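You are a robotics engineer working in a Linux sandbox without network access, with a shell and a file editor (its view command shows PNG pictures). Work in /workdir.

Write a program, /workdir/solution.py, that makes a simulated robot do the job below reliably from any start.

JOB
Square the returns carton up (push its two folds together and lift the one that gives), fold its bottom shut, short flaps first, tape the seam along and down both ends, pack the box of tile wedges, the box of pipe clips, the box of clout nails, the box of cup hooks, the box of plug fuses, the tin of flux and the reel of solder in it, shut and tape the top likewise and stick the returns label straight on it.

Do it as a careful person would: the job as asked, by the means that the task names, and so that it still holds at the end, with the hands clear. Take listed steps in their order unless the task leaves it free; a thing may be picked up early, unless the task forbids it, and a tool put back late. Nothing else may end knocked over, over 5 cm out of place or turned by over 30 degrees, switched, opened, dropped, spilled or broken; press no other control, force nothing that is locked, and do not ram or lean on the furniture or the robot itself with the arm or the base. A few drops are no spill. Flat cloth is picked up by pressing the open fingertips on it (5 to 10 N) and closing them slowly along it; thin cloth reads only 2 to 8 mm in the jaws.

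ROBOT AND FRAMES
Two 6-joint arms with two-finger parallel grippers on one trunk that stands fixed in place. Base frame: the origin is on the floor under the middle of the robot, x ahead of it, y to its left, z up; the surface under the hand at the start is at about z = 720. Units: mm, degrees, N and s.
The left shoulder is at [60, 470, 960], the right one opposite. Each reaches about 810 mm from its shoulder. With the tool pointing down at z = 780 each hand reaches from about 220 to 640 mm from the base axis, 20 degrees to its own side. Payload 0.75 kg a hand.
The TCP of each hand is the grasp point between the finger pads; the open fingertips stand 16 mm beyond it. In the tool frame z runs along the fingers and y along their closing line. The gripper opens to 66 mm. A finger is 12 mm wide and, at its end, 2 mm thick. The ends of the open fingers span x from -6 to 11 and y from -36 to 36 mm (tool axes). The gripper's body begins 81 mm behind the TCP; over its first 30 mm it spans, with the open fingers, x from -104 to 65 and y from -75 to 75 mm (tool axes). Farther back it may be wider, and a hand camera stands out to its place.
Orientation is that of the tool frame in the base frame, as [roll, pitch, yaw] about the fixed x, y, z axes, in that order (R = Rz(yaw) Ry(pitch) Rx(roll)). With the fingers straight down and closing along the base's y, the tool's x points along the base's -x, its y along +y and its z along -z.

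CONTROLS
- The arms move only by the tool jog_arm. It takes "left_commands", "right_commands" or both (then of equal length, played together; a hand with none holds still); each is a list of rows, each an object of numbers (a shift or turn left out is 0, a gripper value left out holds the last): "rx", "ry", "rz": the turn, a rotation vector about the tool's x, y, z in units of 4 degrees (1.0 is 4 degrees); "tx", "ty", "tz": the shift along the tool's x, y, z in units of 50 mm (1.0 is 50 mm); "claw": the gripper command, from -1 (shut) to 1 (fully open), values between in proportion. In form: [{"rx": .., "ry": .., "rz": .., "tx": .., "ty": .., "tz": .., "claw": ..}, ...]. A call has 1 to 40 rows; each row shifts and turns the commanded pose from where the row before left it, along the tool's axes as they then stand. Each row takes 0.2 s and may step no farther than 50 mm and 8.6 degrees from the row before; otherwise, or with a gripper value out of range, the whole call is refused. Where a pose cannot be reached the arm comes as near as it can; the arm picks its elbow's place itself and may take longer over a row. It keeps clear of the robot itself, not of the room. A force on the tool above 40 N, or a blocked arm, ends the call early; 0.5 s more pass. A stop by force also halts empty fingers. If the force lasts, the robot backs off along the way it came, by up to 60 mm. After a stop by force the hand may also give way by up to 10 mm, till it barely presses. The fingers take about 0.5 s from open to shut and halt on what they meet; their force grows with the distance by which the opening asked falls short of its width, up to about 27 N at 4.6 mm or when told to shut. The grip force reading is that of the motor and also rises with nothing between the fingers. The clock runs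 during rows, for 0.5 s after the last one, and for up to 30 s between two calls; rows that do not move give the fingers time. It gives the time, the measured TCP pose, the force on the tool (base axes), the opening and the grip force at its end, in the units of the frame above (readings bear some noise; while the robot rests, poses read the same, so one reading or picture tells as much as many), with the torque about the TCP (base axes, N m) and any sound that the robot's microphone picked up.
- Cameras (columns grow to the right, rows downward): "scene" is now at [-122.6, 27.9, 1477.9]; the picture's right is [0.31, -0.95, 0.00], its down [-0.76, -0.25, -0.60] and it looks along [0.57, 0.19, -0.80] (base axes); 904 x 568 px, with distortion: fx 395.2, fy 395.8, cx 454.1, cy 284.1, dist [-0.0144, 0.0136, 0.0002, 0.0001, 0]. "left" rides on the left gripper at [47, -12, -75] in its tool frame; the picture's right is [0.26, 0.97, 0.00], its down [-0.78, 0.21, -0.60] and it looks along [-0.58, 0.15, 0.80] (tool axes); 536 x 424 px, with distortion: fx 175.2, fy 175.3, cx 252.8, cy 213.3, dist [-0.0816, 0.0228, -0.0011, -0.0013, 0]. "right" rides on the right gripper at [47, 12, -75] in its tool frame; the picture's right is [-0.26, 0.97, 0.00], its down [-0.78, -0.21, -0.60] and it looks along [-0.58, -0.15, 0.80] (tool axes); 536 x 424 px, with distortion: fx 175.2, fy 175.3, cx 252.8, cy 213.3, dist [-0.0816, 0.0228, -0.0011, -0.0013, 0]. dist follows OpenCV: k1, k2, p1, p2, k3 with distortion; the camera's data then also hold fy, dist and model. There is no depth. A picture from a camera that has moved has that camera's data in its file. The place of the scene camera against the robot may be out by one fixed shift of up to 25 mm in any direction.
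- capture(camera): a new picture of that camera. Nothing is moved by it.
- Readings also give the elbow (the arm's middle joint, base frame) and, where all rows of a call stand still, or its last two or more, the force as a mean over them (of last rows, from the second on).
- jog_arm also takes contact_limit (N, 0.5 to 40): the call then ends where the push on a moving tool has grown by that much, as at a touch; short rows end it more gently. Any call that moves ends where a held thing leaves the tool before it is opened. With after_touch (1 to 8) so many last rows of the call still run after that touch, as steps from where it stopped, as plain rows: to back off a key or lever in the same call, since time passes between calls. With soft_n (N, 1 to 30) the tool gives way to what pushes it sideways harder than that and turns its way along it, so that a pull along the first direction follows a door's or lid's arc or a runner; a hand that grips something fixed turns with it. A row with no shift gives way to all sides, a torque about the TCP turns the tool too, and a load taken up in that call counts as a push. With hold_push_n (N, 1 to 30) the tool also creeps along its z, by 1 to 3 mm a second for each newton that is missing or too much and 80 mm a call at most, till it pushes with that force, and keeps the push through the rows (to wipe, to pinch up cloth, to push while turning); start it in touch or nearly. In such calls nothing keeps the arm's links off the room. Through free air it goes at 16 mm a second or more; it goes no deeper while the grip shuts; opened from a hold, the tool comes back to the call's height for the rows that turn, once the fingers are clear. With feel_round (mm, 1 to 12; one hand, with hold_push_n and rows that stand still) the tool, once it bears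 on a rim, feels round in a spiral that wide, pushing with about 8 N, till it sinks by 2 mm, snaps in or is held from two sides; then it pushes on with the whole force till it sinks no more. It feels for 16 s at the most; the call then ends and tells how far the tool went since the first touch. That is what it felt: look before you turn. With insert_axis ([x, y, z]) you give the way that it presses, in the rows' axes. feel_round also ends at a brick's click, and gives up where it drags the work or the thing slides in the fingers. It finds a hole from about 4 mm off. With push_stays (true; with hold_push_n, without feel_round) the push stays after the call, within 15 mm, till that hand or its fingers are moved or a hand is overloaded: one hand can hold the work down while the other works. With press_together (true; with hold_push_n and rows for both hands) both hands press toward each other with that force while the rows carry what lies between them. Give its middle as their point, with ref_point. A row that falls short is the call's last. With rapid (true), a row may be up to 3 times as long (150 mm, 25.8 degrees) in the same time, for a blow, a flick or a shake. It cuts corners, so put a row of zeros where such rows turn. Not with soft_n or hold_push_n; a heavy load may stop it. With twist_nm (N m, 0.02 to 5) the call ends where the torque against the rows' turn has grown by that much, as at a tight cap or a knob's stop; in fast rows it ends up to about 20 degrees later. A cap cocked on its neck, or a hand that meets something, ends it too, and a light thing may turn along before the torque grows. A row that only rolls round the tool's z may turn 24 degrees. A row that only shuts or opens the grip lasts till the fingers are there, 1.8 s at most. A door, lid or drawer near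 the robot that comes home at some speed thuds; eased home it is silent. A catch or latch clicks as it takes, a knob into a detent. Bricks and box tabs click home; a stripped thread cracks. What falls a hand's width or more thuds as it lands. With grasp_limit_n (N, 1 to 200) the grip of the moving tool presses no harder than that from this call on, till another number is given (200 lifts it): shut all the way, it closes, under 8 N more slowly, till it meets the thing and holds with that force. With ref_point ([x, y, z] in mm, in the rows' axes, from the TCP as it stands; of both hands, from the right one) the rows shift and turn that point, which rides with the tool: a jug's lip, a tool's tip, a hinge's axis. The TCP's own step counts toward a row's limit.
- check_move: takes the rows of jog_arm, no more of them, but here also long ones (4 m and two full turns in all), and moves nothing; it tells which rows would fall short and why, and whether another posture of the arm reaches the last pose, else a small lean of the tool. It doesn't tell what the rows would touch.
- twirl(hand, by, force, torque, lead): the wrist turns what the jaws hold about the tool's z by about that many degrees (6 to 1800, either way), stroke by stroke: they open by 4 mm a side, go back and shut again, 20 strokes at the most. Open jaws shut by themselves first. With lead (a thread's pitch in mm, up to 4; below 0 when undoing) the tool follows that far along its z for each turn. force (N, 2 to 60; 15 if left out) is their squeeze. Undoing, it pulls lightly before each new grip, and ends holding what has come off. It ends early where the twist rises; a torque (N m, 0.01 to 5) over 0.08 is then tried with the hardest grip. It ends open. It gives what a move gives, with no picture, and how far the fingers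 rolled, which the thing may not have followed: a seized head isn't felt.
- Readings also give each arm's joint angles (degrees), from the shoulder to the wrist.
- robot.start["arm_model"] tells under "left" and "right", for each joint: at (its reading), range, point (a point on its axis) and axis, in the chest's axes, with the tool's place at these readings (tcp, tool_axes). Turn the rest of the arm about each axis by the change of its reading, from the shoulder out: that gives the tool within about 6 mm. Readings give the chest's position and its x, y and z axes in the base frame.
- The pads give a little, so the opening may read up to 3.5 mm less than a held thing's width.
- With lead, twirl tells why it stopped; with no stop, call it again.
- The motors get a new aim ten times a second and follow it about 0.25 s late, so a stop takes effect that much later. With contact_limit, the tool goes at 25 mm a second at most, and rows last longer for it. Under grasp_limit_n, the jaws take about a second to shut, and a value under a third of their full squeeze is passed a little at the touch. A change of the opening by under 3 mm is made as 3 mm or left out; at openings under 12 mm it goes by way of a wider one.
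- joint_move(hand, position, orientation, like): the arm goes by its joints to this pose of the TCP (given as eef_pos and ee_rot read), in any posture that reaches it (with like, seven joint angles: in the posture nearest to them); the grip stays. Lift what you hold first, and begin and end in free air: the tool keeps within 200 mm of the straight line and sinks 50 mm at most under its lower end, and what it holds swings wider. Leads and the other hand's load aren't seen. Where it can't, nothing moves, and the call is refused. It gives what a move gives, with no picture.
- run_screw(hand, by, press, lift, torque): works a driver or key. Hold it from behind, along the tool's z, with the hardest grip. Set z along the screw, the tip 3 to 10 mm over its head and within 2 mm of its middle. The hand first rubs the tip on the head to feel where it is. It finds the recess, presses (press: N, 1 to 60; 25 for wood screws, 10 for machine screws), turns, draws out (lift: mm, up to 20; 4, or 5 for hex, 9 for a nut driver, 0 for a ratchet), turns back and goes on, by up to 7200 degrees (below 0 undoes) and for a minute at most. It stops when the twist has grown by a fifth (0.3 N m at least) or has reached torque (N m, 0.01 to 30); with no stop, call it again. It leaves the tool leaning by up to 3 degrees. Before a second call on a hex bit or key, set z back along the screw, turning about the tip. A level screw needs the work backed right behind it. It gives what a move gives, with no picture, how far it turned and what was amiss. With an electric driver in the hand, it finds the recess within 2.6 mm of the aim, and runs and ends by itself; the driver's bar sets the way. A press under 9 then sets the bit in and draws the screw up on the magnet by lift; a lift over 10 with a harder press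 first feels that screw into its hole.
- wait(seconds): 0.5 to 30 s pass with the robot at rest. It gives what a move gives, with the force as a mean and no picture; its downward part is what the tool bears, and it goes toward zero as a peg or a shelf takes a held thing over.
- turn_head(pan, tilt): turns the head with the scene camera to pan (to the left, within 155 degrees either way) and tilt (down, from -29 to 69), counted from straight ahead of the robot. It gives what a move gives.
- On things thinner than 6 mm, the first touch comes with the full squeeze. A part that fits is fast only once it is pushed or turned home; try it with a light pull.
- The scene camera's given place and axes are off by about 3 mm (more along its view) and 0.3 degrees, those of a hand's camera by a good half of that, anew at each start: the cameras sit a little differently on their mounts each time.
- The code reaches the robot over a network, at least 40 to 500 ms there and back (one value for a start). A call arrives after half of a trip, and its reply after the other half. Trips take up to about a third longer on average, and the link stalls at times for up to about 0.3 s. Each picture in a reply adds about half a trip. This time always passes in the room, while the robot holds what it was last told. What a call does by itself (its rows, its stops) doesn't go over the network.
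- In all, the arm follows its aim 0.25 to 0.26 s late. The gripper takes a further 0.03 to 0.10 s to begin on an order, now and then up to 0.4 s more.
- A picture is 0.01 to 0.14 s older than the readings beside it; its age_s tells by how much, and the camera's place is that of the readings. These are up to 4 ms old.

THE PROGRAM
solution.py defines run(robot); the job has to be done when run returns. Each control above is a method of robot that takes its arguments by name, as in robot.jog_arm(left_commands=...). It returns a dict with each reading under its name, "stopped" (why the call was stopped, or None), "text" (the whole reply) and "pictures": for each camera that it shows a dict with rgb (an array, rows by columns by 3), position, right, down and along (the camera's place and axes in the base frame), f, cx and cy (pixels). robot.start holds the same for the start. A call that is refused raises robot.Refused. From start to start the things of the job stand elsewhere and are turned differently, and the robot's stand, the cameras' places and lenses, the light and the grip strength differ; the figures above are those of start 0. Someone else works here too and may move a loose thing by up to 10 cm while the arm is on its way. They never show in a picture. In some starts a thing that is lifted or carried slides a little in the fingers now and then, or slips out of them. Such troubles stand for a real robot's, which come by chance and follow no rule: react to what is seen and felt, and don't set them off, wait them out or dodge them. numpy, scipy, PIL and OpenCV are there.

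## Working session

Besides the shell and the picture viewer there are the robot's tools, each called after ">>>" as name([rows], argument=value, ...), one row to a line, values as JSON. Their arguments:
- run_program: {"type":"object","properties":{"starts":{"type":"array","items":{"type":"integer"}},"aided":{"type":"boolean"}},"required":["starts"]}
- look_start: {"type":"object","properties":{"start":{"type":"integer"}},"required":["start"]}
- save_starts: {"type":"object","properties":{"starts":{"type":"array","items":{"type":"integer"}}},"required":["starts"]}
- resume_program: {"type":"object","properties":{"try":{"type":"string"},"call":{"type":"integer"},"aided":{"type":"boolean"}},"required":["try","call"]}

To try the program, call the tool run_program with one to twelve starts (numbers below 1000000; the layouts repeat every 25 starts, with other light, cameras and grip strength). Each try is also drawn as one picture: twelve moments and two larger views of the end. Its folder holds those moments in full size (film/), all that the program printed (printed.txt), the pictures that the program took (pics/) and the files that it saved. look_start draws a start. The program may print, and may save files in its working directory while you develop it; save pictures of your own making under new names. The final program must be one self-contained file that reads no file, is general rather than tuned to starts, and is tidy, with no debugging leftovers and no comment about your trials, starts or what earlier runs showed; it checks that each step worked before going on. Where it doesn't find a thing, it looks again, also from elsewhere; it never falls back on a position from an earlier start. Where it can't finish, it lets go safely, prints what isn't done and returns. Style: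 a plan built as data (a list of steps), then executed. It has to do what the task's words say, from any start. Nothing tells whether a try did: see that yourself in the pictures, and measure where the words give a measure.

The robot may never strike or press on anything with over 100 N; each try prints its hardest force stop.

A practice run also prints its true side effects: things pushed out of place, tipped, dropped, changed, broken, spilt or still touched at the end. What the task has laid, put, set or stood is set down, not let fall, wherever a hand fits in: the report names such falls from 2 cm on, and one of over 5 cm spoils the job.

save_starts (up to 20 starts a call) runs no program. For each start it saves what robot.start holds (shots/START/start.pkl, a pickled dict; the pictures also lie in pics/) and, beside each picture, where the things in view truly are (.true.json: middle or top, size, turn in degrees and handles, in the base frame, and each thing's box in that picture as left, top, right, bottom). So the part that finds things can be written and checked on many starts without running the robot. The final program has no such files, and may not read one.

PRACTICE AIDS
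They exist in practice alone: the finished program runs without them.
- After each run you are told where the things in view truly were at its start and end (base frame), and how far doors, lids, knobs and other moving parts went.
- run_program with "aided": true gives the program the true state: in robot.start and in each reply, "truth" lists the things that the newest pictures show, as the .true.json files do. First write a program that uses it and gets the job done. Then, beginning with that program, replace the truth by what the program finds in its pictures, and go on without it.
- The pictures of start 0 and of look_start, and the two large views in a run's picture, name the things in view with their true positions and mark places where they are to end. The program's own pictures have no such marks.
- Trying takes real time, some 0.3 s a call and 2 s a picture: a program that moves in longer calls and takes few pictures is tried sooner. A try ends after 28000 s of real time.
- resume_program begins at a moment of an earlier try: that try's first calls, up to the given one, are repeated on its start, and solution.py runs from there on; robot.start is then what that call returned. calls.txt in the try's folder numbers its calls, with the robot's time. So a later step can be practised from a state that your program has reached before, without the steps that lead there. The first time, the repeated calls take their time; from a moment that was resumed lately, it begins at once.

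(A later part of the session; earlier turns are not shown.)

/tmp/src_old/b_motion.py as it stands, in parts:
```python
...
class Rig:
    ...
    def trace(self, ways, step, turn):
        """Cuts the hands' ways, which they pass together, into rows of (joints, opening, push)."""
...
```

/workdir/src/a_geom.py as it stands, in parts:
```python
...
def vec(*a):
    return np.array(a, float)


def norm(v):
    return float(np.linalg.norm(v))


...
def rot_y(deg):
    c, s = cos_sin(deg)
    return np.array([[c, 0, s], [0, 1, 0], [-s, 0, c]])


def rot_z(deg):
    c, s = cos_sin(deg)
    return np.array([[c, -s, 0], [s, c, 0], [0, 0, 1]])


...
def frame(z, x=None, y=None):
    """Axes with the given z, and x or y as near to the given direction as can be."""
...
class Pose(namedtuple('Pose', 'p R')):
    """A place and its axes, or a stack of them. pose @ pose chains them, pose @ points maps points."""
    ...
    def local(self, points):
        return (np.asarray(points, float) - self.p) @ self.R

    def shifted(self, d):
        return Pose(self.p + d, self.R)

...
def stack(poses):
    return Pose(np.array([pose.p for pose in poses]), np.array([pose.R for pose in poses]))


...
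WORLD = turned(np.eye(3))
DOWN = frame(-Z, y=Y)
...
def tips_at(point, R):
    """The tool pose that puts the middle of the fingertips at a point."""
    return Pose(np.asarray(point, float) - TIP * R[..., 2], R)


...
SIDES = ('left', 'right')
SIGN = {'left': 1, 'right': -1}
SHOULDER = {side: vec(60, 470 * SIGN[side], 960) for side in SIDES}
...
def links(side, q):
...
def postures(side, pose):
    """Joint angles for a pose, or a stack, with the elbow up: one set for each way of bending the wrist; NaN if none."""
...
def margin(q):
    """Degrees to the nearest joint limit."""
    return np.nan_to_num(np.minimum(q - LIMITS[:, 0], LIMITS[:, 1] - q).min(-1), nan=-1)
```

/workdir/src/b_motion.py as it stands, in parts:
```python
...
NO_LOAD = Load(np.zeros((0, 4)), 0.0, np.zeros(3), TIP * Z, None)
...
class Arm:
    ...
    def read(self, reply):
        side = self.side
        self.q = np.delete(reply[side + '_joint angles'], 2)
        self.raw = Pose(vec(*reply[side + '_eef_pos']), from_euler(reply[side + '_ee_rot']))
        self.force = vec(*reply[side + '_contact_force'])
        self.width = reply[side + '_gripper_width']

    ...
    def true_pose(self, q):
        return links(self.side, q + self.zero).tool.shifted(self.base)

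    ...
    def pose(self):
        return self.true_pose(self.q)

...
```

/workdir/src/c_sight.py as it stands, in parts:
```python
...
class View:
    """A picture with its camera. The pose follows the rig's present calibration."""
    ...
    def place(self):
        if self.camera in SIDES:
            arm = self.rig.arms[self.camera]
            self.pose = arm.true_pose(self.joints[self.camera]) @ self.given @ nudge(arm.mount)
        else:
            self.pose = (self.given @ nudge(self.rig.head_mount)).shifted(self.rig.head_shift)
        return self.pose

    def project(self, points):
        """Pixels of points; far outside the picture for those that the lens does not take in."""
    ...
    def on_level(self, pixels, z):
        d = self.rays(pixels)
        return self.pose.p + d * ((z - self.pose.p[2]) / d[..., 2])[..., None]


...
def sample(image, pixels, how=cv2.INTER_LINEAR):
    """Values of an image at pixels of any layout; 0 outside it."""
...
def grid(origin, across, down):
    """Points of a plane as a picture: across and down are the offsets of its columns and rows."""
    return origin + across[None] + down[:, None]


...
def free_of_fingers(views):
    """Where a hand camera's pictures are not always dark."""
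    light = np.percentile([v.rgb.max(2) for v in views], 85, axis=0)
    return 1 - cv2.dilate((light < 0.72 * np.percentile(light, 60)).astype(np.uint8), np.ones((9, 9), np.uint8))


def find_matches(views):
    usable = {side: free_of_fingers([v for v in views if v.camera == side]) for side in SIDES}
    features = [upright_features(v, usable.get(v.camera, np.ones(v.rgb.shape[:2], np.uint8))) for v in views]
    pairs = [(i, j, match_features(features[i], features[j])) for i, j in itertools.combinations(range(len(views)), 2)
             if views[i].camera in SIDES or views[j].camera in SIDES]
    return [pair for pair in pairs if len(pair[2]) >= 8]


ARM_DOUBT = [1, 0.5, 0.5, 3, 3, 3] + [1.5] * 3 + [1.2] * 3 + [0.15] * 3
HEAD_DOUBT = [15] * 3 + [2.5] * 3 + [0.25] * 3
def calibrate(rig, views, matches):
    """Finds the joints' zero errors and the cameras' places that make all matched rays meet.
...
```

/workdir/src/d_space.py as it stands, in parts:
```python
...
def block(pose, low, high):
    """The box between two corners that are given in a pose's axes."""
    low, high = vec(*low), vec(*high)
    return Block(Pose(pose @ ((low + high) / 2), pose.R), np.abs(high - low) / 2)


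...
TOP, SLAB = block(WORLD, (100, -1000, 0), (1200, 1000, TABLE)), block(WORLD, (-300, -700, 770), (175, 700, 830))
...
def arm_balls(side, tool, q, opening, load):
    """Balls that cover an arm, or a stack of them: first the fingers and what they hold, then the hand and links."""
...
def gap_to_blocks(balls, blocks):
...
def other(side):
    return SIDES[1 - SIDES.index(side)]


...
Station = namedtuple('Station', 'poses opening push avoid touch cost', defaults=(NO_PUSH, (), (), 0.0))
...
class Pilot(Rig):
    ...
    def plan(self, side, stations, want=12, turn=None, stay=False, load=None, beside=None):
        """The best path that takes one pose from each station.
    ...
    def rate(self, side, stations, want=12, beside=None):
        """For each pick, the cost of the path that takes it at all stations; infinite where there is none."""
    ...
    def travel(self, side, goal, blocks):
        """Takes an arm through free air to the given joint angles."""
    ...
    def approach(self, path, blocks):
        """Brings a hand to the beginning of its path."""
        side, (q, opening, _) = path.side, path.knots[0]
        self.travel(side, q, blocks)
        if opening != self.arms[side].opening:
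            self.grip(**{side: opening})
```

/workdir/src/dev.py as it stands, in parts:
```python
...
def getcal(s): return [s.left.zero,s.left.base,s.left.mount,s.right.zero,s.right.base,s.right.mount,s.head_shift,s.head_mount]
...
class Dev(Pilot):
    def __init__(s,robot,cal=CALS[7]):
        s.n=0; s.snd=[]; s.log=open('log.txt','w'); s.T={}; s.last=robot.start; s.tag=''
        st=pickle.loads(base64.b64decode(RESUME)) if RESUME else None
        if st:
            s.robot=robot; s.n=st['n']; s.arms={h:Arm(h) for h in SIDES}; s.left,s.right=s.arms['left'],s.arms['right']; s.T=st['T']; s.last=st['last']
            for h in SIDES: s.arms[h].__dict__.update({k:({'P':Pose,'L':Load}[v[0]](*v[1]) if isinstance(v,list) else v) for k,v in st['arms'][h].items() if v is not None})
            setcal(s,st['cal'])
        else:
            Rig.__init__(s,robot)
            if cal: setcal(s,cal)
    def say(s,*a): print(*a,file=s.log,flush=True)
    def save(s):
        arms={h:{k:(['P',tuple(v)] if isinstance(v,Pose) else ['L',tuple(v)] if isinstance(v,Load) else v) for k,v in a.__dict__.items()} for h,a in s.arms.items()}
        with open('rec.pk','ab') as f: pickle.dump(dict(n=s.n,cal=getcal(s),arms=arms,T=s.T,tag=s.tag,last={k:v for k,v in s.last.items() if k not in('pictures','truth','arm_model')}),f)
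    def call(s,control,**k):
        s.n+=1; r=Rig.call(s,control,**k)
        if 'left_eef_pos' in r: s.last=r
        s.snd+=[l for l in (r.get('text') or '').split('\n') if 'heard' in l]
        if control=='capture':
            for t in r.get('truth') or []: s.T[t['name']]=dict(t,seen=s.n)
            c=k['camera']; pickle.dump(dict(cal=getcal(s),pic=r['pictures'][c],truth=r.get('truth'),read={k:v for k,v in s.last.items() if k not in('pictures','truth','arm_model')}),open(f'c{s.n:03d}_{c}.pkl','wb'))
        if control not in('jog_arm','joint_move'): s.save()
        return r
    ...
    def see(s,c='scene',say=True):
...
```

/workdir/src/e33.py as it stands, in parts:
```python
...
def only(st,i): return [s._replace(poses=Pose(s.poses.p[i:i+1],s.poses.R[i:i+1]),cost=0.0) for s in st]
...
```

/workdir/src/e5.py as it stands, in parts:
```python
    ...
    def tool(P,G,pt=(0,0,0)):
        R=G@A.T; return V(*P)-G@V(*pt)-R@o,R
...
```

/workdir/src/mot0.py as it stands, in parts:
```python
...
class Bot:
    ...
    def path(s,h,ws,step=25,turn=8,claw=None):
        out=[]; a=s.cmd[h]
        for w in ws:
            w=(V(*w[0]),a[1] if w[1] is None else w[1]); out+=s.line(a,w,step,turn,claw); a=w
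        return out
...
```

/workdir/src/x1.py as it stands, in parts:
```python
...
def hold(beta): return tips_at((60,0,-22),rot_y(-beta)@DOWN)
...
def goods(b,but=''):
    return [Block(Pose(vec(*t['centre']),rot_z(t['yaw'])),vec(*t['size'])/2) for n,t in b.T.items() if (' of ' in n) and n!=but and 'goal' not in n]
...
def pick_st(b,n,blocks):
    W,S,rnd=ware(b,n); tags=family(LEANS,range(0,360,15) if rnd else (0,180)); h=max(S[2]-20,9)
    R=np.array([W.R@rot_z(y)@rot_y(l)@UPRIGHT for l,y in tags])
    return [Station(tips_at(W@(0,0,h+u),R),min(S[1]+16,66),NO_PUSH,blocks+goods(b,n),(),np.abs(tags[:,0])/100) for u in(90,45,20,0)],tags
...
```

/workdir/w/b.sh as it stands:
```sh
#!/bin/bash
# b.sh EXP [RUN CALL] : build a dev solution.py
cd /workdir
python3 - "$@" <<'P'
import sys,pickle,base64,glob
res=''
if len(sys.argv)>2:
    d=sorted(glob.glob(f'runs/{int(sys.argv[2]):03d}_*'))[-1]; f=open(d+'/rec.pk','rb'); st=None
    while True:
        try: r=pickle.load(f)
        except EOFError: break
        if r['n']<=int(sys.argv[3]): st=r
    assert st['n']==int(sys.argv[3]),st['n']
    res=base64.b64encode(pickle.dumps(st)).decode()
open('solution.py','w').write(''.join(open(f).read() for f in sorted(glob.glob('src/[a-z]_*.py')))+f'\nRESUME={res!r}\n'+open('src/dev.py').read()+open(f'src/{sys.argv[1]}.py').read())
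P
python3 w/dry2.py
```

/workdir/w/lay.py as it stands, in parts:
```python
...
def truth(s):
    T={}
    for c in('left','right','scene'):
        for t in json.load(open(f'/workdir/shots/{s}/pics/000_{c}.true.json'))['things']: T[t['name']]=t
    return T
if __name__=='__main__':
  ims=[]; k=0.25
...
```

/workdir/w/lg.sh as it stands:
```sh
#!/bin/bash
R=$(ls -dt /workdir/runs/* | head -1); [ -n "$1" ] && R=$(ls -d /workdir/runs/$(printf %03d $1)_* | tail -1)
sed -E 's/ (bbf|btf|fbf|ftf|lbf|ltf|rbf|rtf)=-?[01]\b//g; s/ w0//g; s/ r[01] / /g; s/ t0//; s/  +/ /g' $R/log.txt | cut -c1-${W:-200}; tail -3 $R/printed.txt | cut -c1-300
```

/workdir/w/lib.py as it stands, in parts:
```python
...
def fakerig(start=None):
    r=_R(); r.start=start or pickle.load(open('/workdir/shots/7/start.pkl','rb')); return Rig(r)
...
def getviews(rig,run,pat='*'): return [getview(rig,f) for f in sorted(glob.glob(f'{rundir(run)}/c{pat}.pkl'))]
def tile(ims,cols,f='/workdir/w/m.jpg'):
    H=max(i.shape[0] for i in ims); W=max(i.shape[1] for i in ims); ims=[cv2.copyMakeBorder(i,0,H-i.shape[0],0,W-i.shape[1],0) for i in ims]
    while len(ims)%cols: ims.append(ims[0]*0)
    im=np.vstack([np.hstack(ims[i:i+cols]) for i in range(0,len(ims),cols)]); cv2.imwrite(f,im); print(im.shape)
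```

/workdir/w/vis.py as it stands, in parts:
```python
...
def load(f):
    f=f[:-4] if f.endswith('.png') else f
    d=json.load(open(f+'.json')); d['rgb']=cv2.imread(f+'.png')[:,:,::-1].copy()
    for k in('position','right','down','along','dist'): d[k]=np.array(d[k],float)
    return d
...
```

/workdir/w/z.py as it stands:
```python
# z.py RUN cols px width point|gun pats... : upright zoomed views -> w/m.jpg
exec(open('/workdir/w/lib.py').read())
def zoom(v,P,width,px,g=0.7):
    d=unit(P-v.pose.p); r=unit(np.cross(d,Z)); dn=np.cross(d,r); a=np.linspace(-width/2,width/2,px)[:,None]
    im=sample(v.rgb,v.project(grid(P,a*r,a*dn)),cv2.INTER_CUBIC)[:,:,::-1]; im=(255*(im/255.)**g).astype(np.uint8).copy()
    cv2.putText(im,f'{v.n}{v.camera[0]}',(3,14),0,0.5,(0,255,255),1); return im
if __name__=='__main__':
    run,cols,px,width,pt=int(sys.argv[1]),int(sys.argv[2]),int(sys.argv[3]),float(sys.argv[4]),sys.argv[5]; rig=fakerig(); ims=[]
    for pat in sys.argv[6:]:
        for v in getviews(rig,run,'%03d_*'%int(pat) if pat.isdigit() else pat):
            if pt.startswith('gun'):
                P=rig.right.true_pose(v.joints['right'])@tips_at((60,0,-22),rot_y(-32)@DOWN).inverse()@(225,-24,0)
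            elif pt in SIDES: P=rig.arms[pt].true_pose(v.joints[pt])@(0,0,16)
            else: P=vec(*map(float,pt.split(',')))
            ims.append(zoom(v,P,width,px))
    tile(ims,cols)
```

```bash
cd /workdir; w/lg.sh | cut -c1-110 | grep -v '^ \[' | tr '\n' '~' | sed 's/~ label/ label/g' | tr '~' '\n'; python3 w/z.py 49 5 250 200 387,-93,840 '*left' '*scene'
```

```text
378 L 460,-11,871 e -2,0,2 F 6,-5,-1 w66
[np.int64(1), np.int64(1), np.int64(1), np.int64(1), np.int64(1), np.int64(1), np.int64(1), np.int64(1), np.in
380 R 349,-76,921 e -1,-2,1 F -1,-4,0 label 381 -9,40,171 -0.30000000000001137 33 [863.0, 920.0]
383 R 349,-74,889 e -1,0,-1 F 0,-2,2 label 384 -8,38,139 -0.30000000000001137 35 [830.0, 889.0]
385 R 349,-74,882 e 0,-1,-1 F -1,-2,2 label 386 -9,38,133 -0.30000000000001137 33 [825.0, 881.0]
387 R 344,-71,870 e 1,-1,0 F -2,-4,1 label 388 -7,38,127 -0.30000000000001137 25 [825.0, 869.0]
389 R 343,-69,861 e 3,0,1 F -1,-2,2 label 390 -7,36,122 -0.30000000000001137 19 [825.0, 860.0]
391 R 340,-68,849 e 1,0,0 F 0,-1,2 label 392 -4,37,117 -0.30000000000001137 9 [825.0, 848.0]
393 R 339,-68,842 e 1,0,3 F -3,2,8 label 394 -4,37,113 -0.30000000000001137 1 [825.0, 841.0]
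395 R 339,-68,840 e 2,0,-2 F 2,4,-3 w12 label 396 -2,37,109 -0.30000000000001137 2 [825.0, 833.0]
397 R 327,-63,843 e 1,-1,0 F 0,-4,2 w12 label 398 -2,37,107 -0.30000000000001137 1 [825.0, 830.0]
399 R 308,-54,846 e 0,-2,0 F -1,-4,1 w12 label 400 -2,37,105 -0.30000000000001137 1 [825.0, 826.0]
401 R 301,-49,872 e 2,-1,-1 F 1,2,-2 w12 label 402 -2,37,105 -0.30000000000001137 1 [825.0, 826.0]
403 R 420,-113,867 e 0,-4,-2 F 1,2,-1 w12
404 grip R 421,-113,869 e 1,-4,0 F 3,3,-2
405 R 422,-112,840 e 2,-3,2 F -3,-1,14 label 406 -2,37,105 -0.30000000000001137 0 [825.0, 826.0]
407 R 356,-83,841 e 21,-17,2 r2 F 4,-6,9 label 408 55,35,105 -4.300000000000011 0 [825.0, 826.0]
409 R 335,-68,879 e 0,-2,0 F 0,1,-3 label 410 63,33,105 -5.300000000000011 0 [825.0, 826.0]
411 R 303,-409,996 e 0,-5,-3 F 3,1,1 label 412 63,33,105 -5.300000000000011 0 [825.0, 826.0] label 413 63,33,105 -5.300000000000011 0 [825.0, 826.0]
(1000, 1250, 3)
```

View /workdir/w/m.jpg

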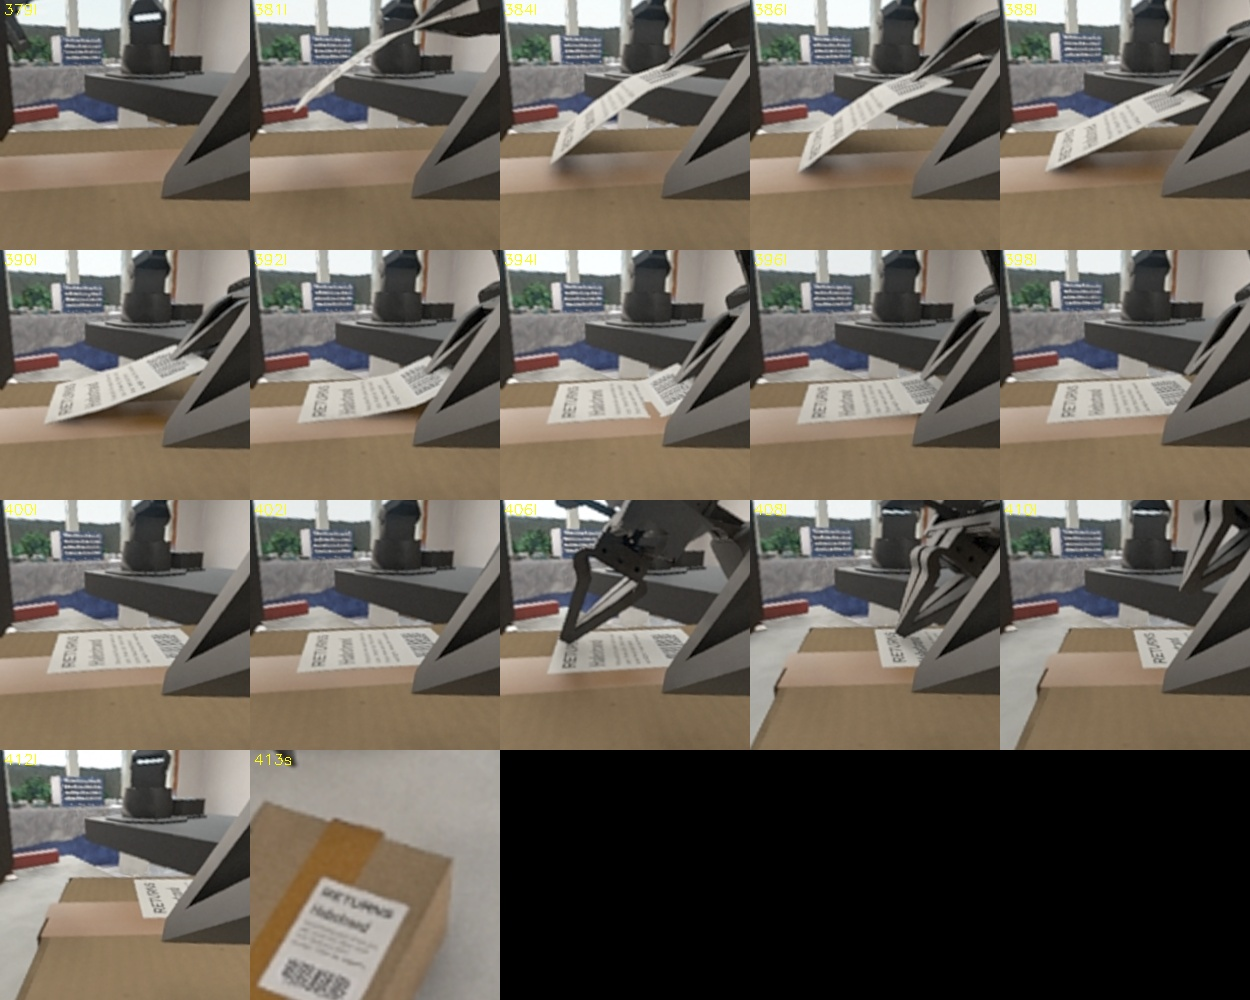

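```bash
cd /workdir
python3 - <<'E'
exec(open('/workdir/w/lay.py').read().split("if __name__")[0])
ims=[]
for s in range(25):
    S=pickle.load(open(f'shots/{s}/start.pkl','rb')); rig=fakerig(S); v=View(rig,'scene',S['pictures']['scene'])
    g=grid(vec(0,0,720),np.arange(620,-760,-5.4)[:,None]*Y,np.arange(950,100,-5.4)[:,None]*X)
    im=sample(cv2.GaussianBlur(v.rgb,(0,0),0.7),v.project(g))[:,:,::-1].copy(); cv2.putText(im,str(s),(2,14),0,0.5,(0,255,255),1); ims.append(im)
tile(ims,5)
E
```

```text
(790, 1280, 3)
```

View /workdir/w/m.jpg

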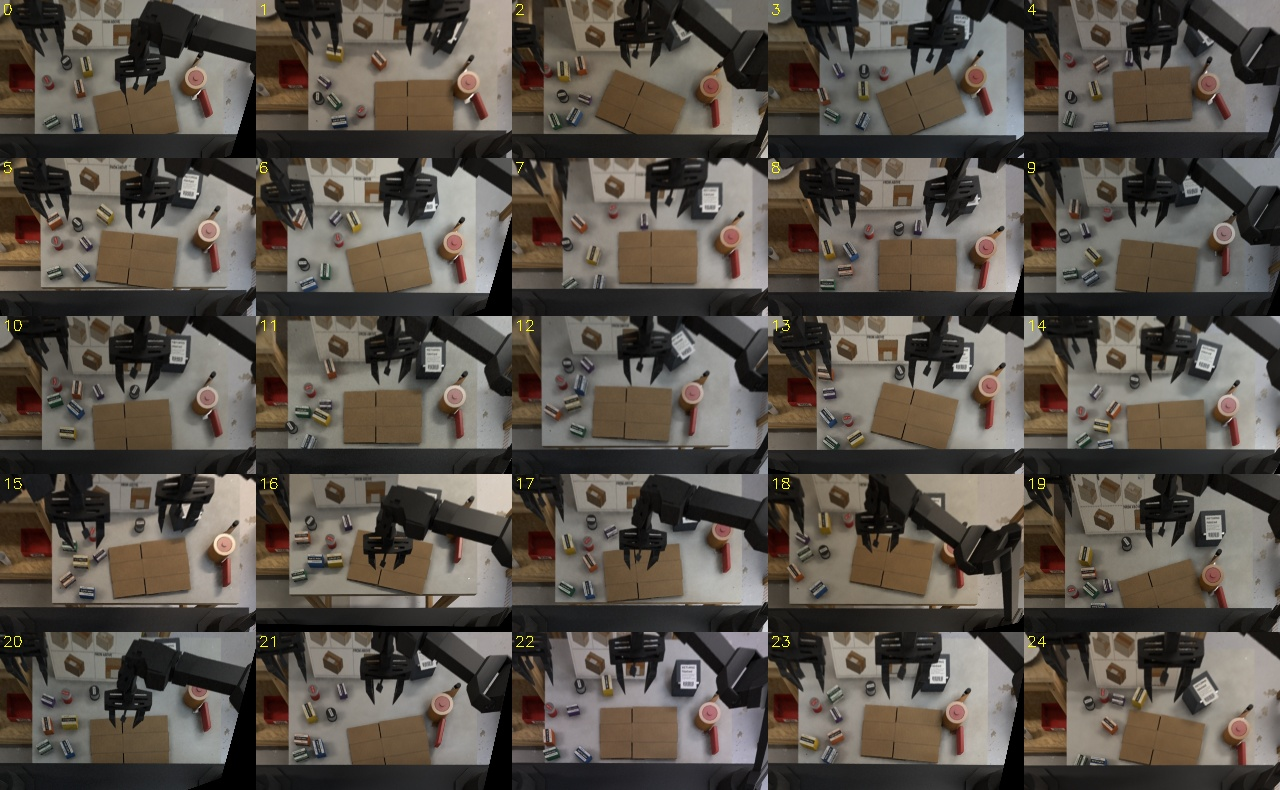

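```bash
cd /workdir; python3 - <<'E'
exec(open('/workdir/w/lay.py').read().split("if __name__")[0])
f=lambda t:'%4d,%4d,%4d'%(*t['centre'][:2],t['yaw'])
for s in range(25):
    T=truth(s); print('%2d'%s,'C',f(T['returns carton']),'|',' '.join('%4d,%4d'%tuple(T[n]['centre'][:2]) if n in T else '   ?     ' for n in ['box of tile wedges','box of pipe clips','box of clout nails','box of cup hooks','box of plug fuses','tin of flux','reel of solder']),'| L',f(T['returns label']) if 'returns label' in T else '',*[n.split()[-1]+f(t) for n,t in T.items() if 'gun' in n or 'leaflet' in n])
E
```

```text
 0 C  318, -11, -79 |  567, 162  280, 210  457, 198  284, 342  534, -17  488, 361  594, 268 | L  708,-230, -99
 1 C  350,-133, -90 |  618, 193  267, 169  582, -34  373, 196  477, 251  318,  57  390, 280 | L  676,-369,-117
 2 C  398,   5,-114 |  542, 326  308, 270  574, 236  286, 371  406, 217  550, 415  417, 332 | L  713,-268, -61
 3 C  363,-121, -68 |  449, 102  293, 108  421, 309  321, 268  561, 236  541,  -3  554, 100 | L  716,-377, -93
 4 C  417,  23, -87 |  434, 237  242, 204  574, 207  289, 371  609,  60  596, 372  403, 365 | L  677,-321, -55
 5 C  400, -37, -97 |  615,  43  320, 167  586, 309  317, 308  472, 145  469, 293  569, 188 | L  695,-368, -98
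 6 C  345, -14, -77 |  584,  88  259, 320  599, 366  328, 235  609, 182  491, 168  365, 347 | L  640,-264, -83
 7 C  390, -75, -90 |  391, 173  247, 144  556, 247  244, 295  572, -89  621,  72  452, 312 | L  615,-395, -90
 8 C  372, -98, -91 |  443, 284  435, 168  336, 195  266, 287  567,-187  539,  73  558, -84 | L  670,-415, -82
 9 C  361,  -6, -98 |  408, 237  299, 252  656, 333  319, 357  549, 282  631, 163  519, 387 | L  714,-248, -80
10 C  338,  -8, -86 |  307, 243  432, 203  536, 195  483, 312  530,  86  564, 305  528,-105 | L  668,-308, -93
11 C  390,  25, -90 |  380, 254  248, 321  630, 210  412, 352  451, 235  520, 316  331, 413 | L  615,-295, -90
12 C  422,  46, -93 |  459, 268  554, 226  416, 372  324, 243  665, 193  569, 326  660, 293 | L  693,-279, -55
13 C  420, -94,-105 |  274, 129  385, 271  612, 283  255, 258  516, 266  373, 170  620, -99 | L  621,-388, -91
14 C  331, -51, -87 |  336, 201  238, 181  425, 142  267, 300  522, 235  406, 307  575,  33 | L  632,-312,-106Traceback (most recent call last):
  File "<stdin>", line 4, in <module>
KeyError: 'returns carton'
```

```bash
cd /workdir
cat src/e7.py src/e10.py w/caltest.py; python3 - <<'E'
exec(open('/workdir/w/lay.py').read().split("if __name__")[0])
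sz={}
for s in range(25):
    S=pickle.load(open(f'shots/{s}/start.pkl','rb'))
    for n,t in truth(s).items():
        if 'size' in t and 'flap' not in n and 'wall' not in n: sz.setdefault(n,set()).add(tuple(t['size']))
    if s<12: print(s,S['left_eef_pos'],S['right_eef_pos'],S['head pan, tilt'],np.round(S['pictures']['scene']['position']))
print(sz)
E
```

```text
def experiment(b):
    rng=np.random.default_rng(0)
    b.jump('left',Pose(vec(330,300,950),DOWN)); b.jump('right',Pose(vec(330,-300,950),DOWN))
    for i in range(36):
        w={}
        for h in SIDES:
            for k in range(50):
                c=vec(400,260*SIGN[h],950); a=b.arms[h]; sc=(1,1,0.1)[i%3]
                P=a.goal.toward(Pose(c+rng.uniform(-1,1,3)*(110,150,80),rot_x(-SIGN[h]*rng.uniform(-20,50))@rot_y(rng.uniform(-25,25))@rot_z(rng.uniform(-40,40))@DOWN),sc)
                try: b.trace({h:[P]},30,6); break
                except Trouble: pass
            w[h]=P
        b.tag='free'; b.move(step=(30,8,4)[i%3],**w)
    b.grip(left=SHUT,right=SHUT)
    for h,p,tilt in(('left',(350,230,0),0),('left',(480,110,0),40),('right',(300,-430,0),0),('right',(520,-420,0),0)):
        if h=='left' and tilt==0: p=(325,235,0)
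        R=rot_x(-SIGN[h]*tilt)@DOWN; P=tips_at((p[0],p[1],TABLE),R)
        b.move(**{h:P.shifted(Z*150)}); b.move(step=10,**{h:P.shifted(Z*10)})
        for F in((0,0,-10),(0,0,-20),(0,0,-28),(10,0,-22),(-10,0,-22),(0,10,-22),(0,-10,-22),(0,0,-10)):
            b.tag='push'+I_(F); b.move(**{h:[Way(P,None,F)]})
        b.move(**{h:P.shifted(Z*200)})
def experiment(b):
    b.jump('left',Pose(vec(330,350,950),DOWN)); b.jump('right',Pose(vec(500,-550,900),DOWN))
    G0=Pose(vec(332,-548,749),rot_z(5))
    def cam(p,z,x):
        R=frame(z,x=x); return G0@Pose(vec(*p)-R@vec(47,12,-75),R)
    for p,z,x in(((228,-30,125),-Z,-X),((228,-30,95),-Z,-X),((205,-45,125),-Z,-X)):
        b.move(step=20,right=cam(p,z,x)); b.see('right')
    b.move(right=cam((205,-45,200),-Z,-X))
    for p,z,x in(((215,-130,75),(0,.75,-.66),Z),((215,75,75),(0,-.75,-.66),Z)):
        P=cam(p,z,x); b.jump('right',P.shifted(100*Z)); b.move(right=P); b.see('right'); b.move(right=P.shifted(100*Z))
exec(open('/workdir/w/lib.py').read())
import time
d=sys.argv[1]; rig=fakerig(); V=[v for v in getviews(rig,d) if v.camera!='scene' or v.n<=10]
if not os.path.exists(d+'/m2.pk'):
    t=time.time(); M=find_matches(V); pickle.dump(M,open(d+'/m2.pk','wb')); print('t',time.time()-t,len(V))
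M=pickle.load(open(d+'/m2.pk','rb'))
G=[]
for r in recs(22):
    g=r['T'].get('red tape gun')
    if g and g['seen']==r['n'] and r['n']>=8: G.append((r['arms']['right']['q'],vec(*g['handles'][0]),vec(*g['centre'])))
def gun():
    A=[];y=[]
    for q,h,c in G:
        P=rig.right.true_pose(q); z=np.zeros((3,3)); A+=[np.hstack([P.R,z,np.eye(3)]),np.hstack([z,P.R,np.eye(3)])]; y+=[h-P.p,c-P.p]
    A=np.vstack(A);y=np.concatenate(y); x=np.linalg.lstsq(A,y,rcond=None)[0]; x0=np.linalg.lstsq(A[:,:6],y,rcond=None)[0]
    return 'gun shift',x[6:],'rms',np.std(y-A@x).round(2),np.std(y-A[:,:6]@x0).round(2)
for base in(0.01,0.5,3,20):
    ARM_DOUBT[6:9]=[base]*3; n=calibrate(rig,V,M); print('base',base,n,*(gun() if '7' in d[-1] else []))
    for a in rig.arms.values(): print('  ',a.zero,a.base,a.mount)
    print('  ',rig.head_shift,rig.head_mount)
0 [414.5, 249.1, 964.9] [282.8, -51.5, 951.2] [18.3, 53.2] [-123.   28. 1478.]
1 [322.7, 143.3, 1049.1] [314.8, -158.8, 1055.2] [-10.6, 48.9] [-114.  -17. 1485.]
2 [350.1, 331.6, 975.8] [349.2, -45.6, 994.7] [0.6, 46.6] [-110.    1. 1488.]
3 [326.7, 134.2, 1057.2] [324.2, -138.2, 1004.4] [-2.3, 47.6] [-111.   -4. 1487.]
4 [408.6, 339.2, 956.6] [350.8, -31.4, 972.8] [-4.0, 48.8] [-113.   -7. 1485.]
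5 [369.9, 192.8, 983.4] [336.0, -106.3, 988.6] [-11.3, 55.1] [-122.  -17. 1475.]
6 [370.8, 260.5, 953.5] [340.8, -89.4, 1002.5] [19.3, 52.2] [-122.   30. 1480.]
7 [359.6, 213.1, 1055.6] [328.1, -128.7, 1027.2] [-0.3, 45.6] [-109.   -0. 1490.]
8 [320.9, 147.4, 1014.7] [366.6, -197.4, 966.5] [10.0, 62.5] [-133.   13. 1464.]
9 [429.2, 306.2, 985.6] [351.6, -23.2, 987.7] [15.0, 52.6] [-120.   23. 1479.]
10 [372.5, 188.2, 1015.9] [280.5, -66.5, 1033.3] [-13.8, 57.5] [-127.  -20. 1472.]
11 [433.3, 417.4, 1024.2] [346.5, -60.8, 985.9] [7.0, 52.6] [-118.   11. 1479.]
{'returns carton': {(240.0, 101.0, 4.0)}, 'box of tile wedges': {(75.0, 50.0, 36.0)}, 'returns carton inside': {(228.0, 158.0)}, 'box of pipe clips': {(75.0, 48.0, 34.0)}, 'box of clout nails': {(70.0, 45.0, 32.0)}, 'box of cup hooks': {(70.0, 45.0, 28.0)}, 'box of plug fuses': {(60.0, 40.0, 22.0)}, 'tin of flux': {(52.0, 52.0, 34.0)}, 'reel of solder': {(52.0, 52.0, 28.0)}, 'returns label': {(76.0, 114.0, 0.0)}}
```

```bash
cd /workdir; cat > w/caldesign.py <<'E'
exec(open('/workdir/w/lib.py').read())
import time
pts=[]
for d in sorted(glob.glob('runs/018_*')):
    rig=fakerig(); rig.own=1; V=[v for v in getviews(rig,d) if v.camera!='scene' or v.n<=10]
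    if not os.path.exists(d+'/m2.pk'): pickle.dump(find_matches(V),open(d+'/m2.pk','wb'))
    M=pickle.load(open(d+'/m2.pk','rb')); print(d,len(V),calibrate(rig,V,M))
    for i,j,m in M:
        A,B=V[i].pose,V[j].pose; a=m[:,0]@A.R.T; b=m[:,1]@B.R.T; L=B.p-A.p; n=np.cross(a,b); nn=(n*n).sum(1)
        s=(np.cross(L,b)*n).sum(1)/nn; P=A.p+a*s[:,None]; ok=(np.abs(n@L)/np.sqrt(nn)<0.004*s)&(s>80)&(nn>0.1**2)&(s<4000)&(P[:,0]>200)
        pts.append(P[ok])
    break
P=np.concatenate(pts); key=np.round(P/(0.02*np.linalg.norm(P-(300,0,950),axis=1)[:,None].clip(400,None)).round(-1)); _,ix,cnt=np.unique(key,axis=0,return_index=True,return_counts=True)
P=P[ix[cnt>=3]]; print(len(P),(P[:,0]<750).sum(),((P[:,0]>750)&(P[:,0]<850)).sum())
mask={s:free_of_fingers([v for v in V if v.camera==s]) for s in SIDES}
pickle.dump((P,mask,{s:next((v.given,v.matrix,v.dist) for v in V if v.camera==s) for s in SIDES+('scene',)}),open('w/cloud.pk','wb'))
cv2.imwrite('w/m.png',np.hstack([mask[s]*255 for s in SIDES])[::3,::3])
for v in V[:40]: print(v.n,v.camera[0],v.joints[v.camera].round() if v.camera in SIDES else '',end=';')
E
python3 w/caldesign.py
```

```text
runs/018_start12 56 51646
2125 1228 675
4 s ;6 s ;8 s ;10 s ;13 l [  10.   10.  112.   -6.   58. -105.];15 l [ 31.  40.  51.  16.  83. -37.];17 l [ 30.   7. 110. -14.  67.  28.];19 l [  48.   40.   43.   17.  107. -160.];22 l [ 38.   9. 104.  19.  74. -32.];24 l [ 25.   2. 104.  -4.  91.  67.];26 l [ 56.  34.  52.  12.  75. -74.];28 l [59. 45. 40.  4. 74. 91.];31 l [ 41.   8.  92. -10.  89. 106.];33 l [  2.  13.  91.  19.  66. 142.];35 l [ 33.  -3. 120.  11.  56.  60.];37 l [24. 22. 71.  2. 74.  3.];40 l [  43.   34.   79. -132.  -25.    4.];42 l [  4.  -4. 116.  32.  46. -26.];44 l [60. 24. 84. -2. 57. 35.];46 l [   1.   42.   48.   43.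  105. -142.];49 l [ 44.  18. 103. -46.  37.  75.];51 l [ 11.  -4. 139. -84. -18. 153.];53 l [  38.   22.   91.   28.   73. -107.];55 l [ 14.  25.  79.  24.  89. -19.];58 l [-27. -16. 133.  55.  71. -59.];60 l [ 25.  17. 140. -38. -64. -81.];62 l [ 48.  34.  74. -35.  70. 111.];64 l [26. 40. 60. 65. 57. 18.];67 l [  17.   -4.  126. -160.  -39.   -1.];69 l [ 46.  12. 117. -82. -32. 132.];72 r [  12.   18.   86.   18.   64. -142.];74 r [  4. -11. 122.   7.  74. -37.];76 r [ 52.  12. 110. -18.  57.  31.];78 r [  55.   44.   55.   16.   91. -131.];81 r [  6.  17.  90.  28.  55. -51.];83 r [ 58.  25.  90. -12.  66.  49.];85 r [  62.   38.   48.  -12.   78. -137.];87 r [ 40.  16. 108. -29.  61.  68.];90 r [ 56.  16.  95. -20.  65.   9.];92 r [ 58.  15.  99. 164. -58.  12.];
```

```bash
cd /workdir; cat > w/caldesign2.py <<'E'
exec(open('/workdir/w/lib.py').read())
P,mask,cams=pickle.load(open('w/cloud.pk','rb')); rng=np.random.default_rng(0); P=P[rng.permutation(len(P))[:400]]
P=np.vstack([P,[(x,y,z) for x,y,z in rng.uniform((1100,-1200,500),(2000,1200,1300),(80,3))]])
rig=fakerig(); doubt=vec(*ARM_DOUBT,*ARM_DOUBT,*HEAD_DOUBT)
def setx(x):
    for arm,part in zip(rig.arms.values(),(x[:15],x[15:30])): arm.zero,arm.base,arm.mount=part[:6],part[6:9],part[9:]
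    rig.head_shift,rig.head_mount=x[30:33],x[33:]
def mk(cam,q):
    v=View.__new__(View); v.rig,v.camera=rig,cam; v.given,v.matrix,v.dist=cams[cam]; v.joints={cam:q}; return v
def diff(f):
    setx(np.zeros(39)); a=f(); o=[]
    for e in np.eye(39): setx(0.05*e); o.append((f()-a)/0.05)
    setx(np.zeros(39)); return np.moveaxis(np.array(o),0,-1)
def info(cam,q):
    v=mk(cam,q); setx(np.zeros(39)); v.place(); px=v.project(P); m=mask.get(cam,np.ones((568,904),np.uint8))
    vis=sample(m,px,cv2.INTER_NEAREST)>0; d=P-v.pose.p; dist=np.linalg.norm(d,axis=1); u=d/dist[:,None]
    w=vis*np.where(P[:,2]<810,np.clip(-u[:,2]/0.7,0,1)**2,1)*np.clip(np.where(P[:,0]>1000,2,(300 if cam in SIDES else 700)/dist),0,1)**3
    w=w*min(1,40/max(w.sum(),1))/np.radians(0.2 if cam in SIDES else 0.1)**2
    def dirs():
        l=v.place().local(P); return l/np.linalg.norm(l,axis=1)[:,None]
    A=diff(dirs); l=dirs(); B=((np.eye(3)-l[:,:,None]*l[:,None])/dist[:,None,None])@v.pose.R.T
    return np.einsum('n,nij,nik->jk',w,A,A),np.einsum('n,nij,nik->njk',w,A,B),np.einsum('n,nij,nik->njk',w,B,B)
W=[]
for s in SIDES:
    while len(W)<(40 if s=='left' else 80):
        p=rng.uniform((230,-100,730),(620,400,920))*(1,SIGN[s],1); R=rot_z(rng.uniform(0,360))@rot_y(rng.uniform(0,60))@rot_z(rng.uniform(0,360))@DOWN
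        q=max(postures(s,Pose(p,R)),key=margin)
        if margin(q)>5:
            v=mk('scene',None); setx(np.zeros(39)); v.place(); px=v.project(p)
            def f(): v.place(); return rig.arms[s].true_pose(q).p-v.on_level(px,p[2])
            W.append(diff(f))
W=np.array(W); G=np.einsum('nij,nik->jk',W,W)/len(W)
def score(S):
    H=S[0]-np.einsum('nij,nkj->ik',S[1]@np.linalg.inv(S[2]+1e-9*np.eye(3)),S[1],optimize=True)+np.diag(doubt**-2); return np.sqrt(np.trace(G@np.linalg.inv(H)))
C=[]
while len(C)<400:
    q=np.round(rng.uniform((-5,-20,40,-165,-95,-160),(70,50,150,165,110,160))/5)*5; k=links('left',q); p=k.tool.p
    if not(250<p[0]<540 and 170<p[1]<520 and 880<p[2]<1150) or abs(q[4])<20: continue
    b=arm_balls('left',k.tool,q,66,NO_LOAD)
    if b.centres[:,1].min()<70 or b.centres[:,2].min()<850 or gap_to_blocks(b,[SLAB])<50 or np.hypot(*(p-SHOULDER['left'])[:2])<230: continue
    C.append((q,[a+b for a,b in zip(info('left',q),info('right',q))]))
base=info('scene',None); add=lambda L:[sum(x) for x in zip(base,*[C[i][1] for i in L])]; L=[]
for k in range(12):
    S=add(L); L.append(min((i for i in range(len(C)) if i not in L),key=lambda i:score([a+b for a,b in zip(S,C[i][1])]))); print(k,round(score(add(L)),2),end='; ')
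for k in range(12):
    L.pop(0); S=add(L); L.append(min((i for i in range(len(C)) if i not in L),key=lambda i:score([a+b for a,b in zip(S,C[i][1])])))
print(score(add(L)),'random',[round(score(add(rng.choice(len(C),12))),2) for _ in range(4)])
for i in L: k=links('left',C[i][0]).tool; print(C[i][0],k.p.round(),(k@cams['left'][0]).R[:,2])
E
time python3 w/caldesign2.py
```

```text
0 7.28; 1 3.51; 2 2.66; 3 2.17; 4 2.0; 5 1.92; 6 1.87; 7 1.83; 8 1.8; 9 1.79; 10 1.77; 11 1.76; 1.749545009881133 random [np.float64(1.94), np.float64(1.94), np.float64(1.99), np.float64(1.97)]
[ 25. -10. 145.  70.  45.  15.] [262. 229. 920.] [ 0.34 -0.26 -0.91]
[ 30. -10. 130. 160.  35.  40.] [ 441.  205. 1127.] [ 0.38 -0.82 -0.42]
[40. 15. 60. -5. 95. 10.] [ 423.  188. 1116.] [ 0.72 -0.18 -0.67]
[ 35.  40.  55. 165. -85. 150.] [530. 203. 932.] [ 0.5  -0.29 -0.82]
[ 70.  10. 125. -80.  80. 120.] [353. 232. 984.] [0.87 0.32 0.38]
[ 70.  20. 115. -60.  95. -40.] [321. 258. 951.] [ 0.53  0.32 -0.78]
[  -5.  -15.  150.  100.   30. -110.] [394. 401. 943.] [ 0.97 -0.25 -0.01]
[ 20.   0. 100.  50.  55. 140.] [ 440.  198. 1084.] [-0.31 -0.5  -0.81]
[ 65.  10. 130. -80.  40.   0.] [337. 174. 884.] [ 0.4  -0.63 -0.67]
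[  5.  -5. 110. -50.  35. -60.] [ 528.  517. 1073.] [ 0.75 -0.25 -0.62]
[ 55.  25. 120.  75. -65. -45.] [456. 210. 919.] [0.89 0.18 0.41]
[ 10.  45.  70.  85.  90. -30.] [537. 184. 987.] [ 0.41 -0.9  -0.17]
real	0m18.405s
user	0m25.646s
sys	0m2.786s
```

```bash
cd /workdir; python3 - <<'E'
exec(open('/workdir/w/lib.py').read())
Q=np.array([[25,-10,145,70,45,15],[30,-10,130,160,35,40],[40,15,60,-5,95,10],[35,40,55,165,-85,150],[70,10,125,-80,80,120],[70,20,115,-60,95,-40],[-5,-15,150,100,30,-110],[20,0,100,50,55,140],[65,10,130,-80,40,0],[5,-5,110,-50,35,-60],[55,25,120,75,-65,-45],[10,45,70,85,90,-30]],float)
park=min(postures('left',Pose(vec(300,470,1060),DOWN)),key=lambda q:abs(q[3])); print(park,links('left',park).elbow)
d=lambda a,b:np.abs((a-b)*(2,2,2,1,1,1)).max(); rng=np.random.default_rng(0); o=list(range(12))
L=lambda o:sum(d(a,b) for a,b in zip([park,*Q[o]],[*Q[o],park]))
for it in range(20000):
    i,j=sorted(rng.integers(0,13,2)); n=o[:i]+o[i:j][::-1]+o[j:]
    if L(n)<L(o)+rng.exponential(30*(1-it/20000)): o=n
print(L(o),Q[o].astype(int).tolist())
E
```

```text
[ -0.   -22.62 112.68  -0.    89.94  -0.  ] [   0.  470. 1260.]
1405.0 [[25, -10, 145, 70, 45, 15], [-5, -15, 150, 100, 30, -110], [55, 25, 120, 75, -65, -45], [30, -10, 130, 160, 35, 40], [35, 40, 55, 165, -85, 150], [20, 0, 100, 50, 55, 140], [70, 10, 125, -80, 80, 120], [65, 10, 130, -80, 40, 0], [70, 20, 115, -60, 95, -40], [40, 15, 60, -5, 95, 10], [10, 45, 70, 85, 90, -30], [5, -5, 110, -50, 35, -60]]
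```

```bash
cd /workdir; cat > /tmp/y.py <<'E'
SURVEY=np.array([[25,-10,145,70,45,15],[-5,-15,150,100,30,-110],[55,25,120,75,-65,-45],[30,-10,130,160,35,40],[35,40,55,165,-85,150],[20,0,100,50,55,140],[70,10,125,-80,80,120],[65,10,130,-80,40,0],[70,20,115,-60,95,-40],[40,15,60,-5,95,10],[10,45,70,85,90,-30],[5,-5,110,-50,35,-60]],float)
REST=vec(0,-20,112,0,88,0)
def view(b,c):
    b.see(c,False); return View(b,c,b.pic)
def experiment(b):
    b.T={}; low=[block(WORLD,(175,-900,700),(900,900,815)),block(WORLD,(690,-600,700),(900,600,1020))]
    b.call('turn_head',pan=-5,tilt=52)
    for s in SIDES: b.travel(s,REST,low)
    V=[view(b,'scene')]
    for s in SIDES:
        for q in SURVEY: b.travel(s,q,low); V.append(view(b,s))
        b.travel(s,REST,low)
    t=time.process_time(); M=find_matches(V); n=calibrate(b,V,M); b.say('cal',n,len(M),round(time.process_time()-t),*[np.round(x,1) for x in getcal(b)])
    b.see(); T=dict(b.T)
    for n,t in T.items():
        if not n.startswith(('box of','tin of','reel of')): continue
        st,tags=pick_st(b,n,[]); st=[s._replace(avoid=()) for s in st[:1]]; side=min(SIDES,key=lambda s:b.rate(s,st).min())
        try:
            b.travel(other(side),REST,low); p=b.plan(side,st); b.approach(p,goods(b)+low[1:]); b.see(side,False)
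        except OutOfReach as e: b.say(n,e)
    b.travel('left',REST,low[1:]); g=T['red tape gun']; G0=Pose(vec(*g['handles'][0]),rot_z(g['yaw'])); L=T['returns label']; L=Pose(vec(*L['centre']),rot_z(L['yaw']+90))
    R=np.array([L.R@frame(rot_y(28)@X,x=s*Y) for s in(1,-1)])
    for st in(Station(stack([(G0@hold(34)).shifted(70*Z)]),50),Station(tips_at(L@(-100,0,60),R),24)):
        try: p=b.plan('right',[st]); b.approach(p,[block(WORLD,(175,-900,700),(900,900,780)),block(L,(-60,-60,-75),(90,60,0))]+low[1:]); b.see('right',False)
        except Trouble as e: b.say(e)
    b.travel('right',REST,low[1:]); b.see()
    for n,t in b.T.items():
        if n in T and 'centre' in t and norm(vec(*t['centre'])-T[n]['centre'])>3: b.say('MOVED',n,T[n]['centre'],t['centre'])
E
sed -i "s/            c=k\['camera'\]; pickle.dump/            c=k['camera']; s.pic=r['pictures'][c]; pickle.dump/; s/def __init__(s,robot,cal=CALS\[7\]):/def __init__(s,robot,cal=None):/" src/dev.py; cat src/x1.py /tmp/y.py > src/e34.py; w/b.sh e34 | tail -5
```

```text
  File "<string>", line 362, in __init__
KeyError: 'rgb'

   [5s]
```

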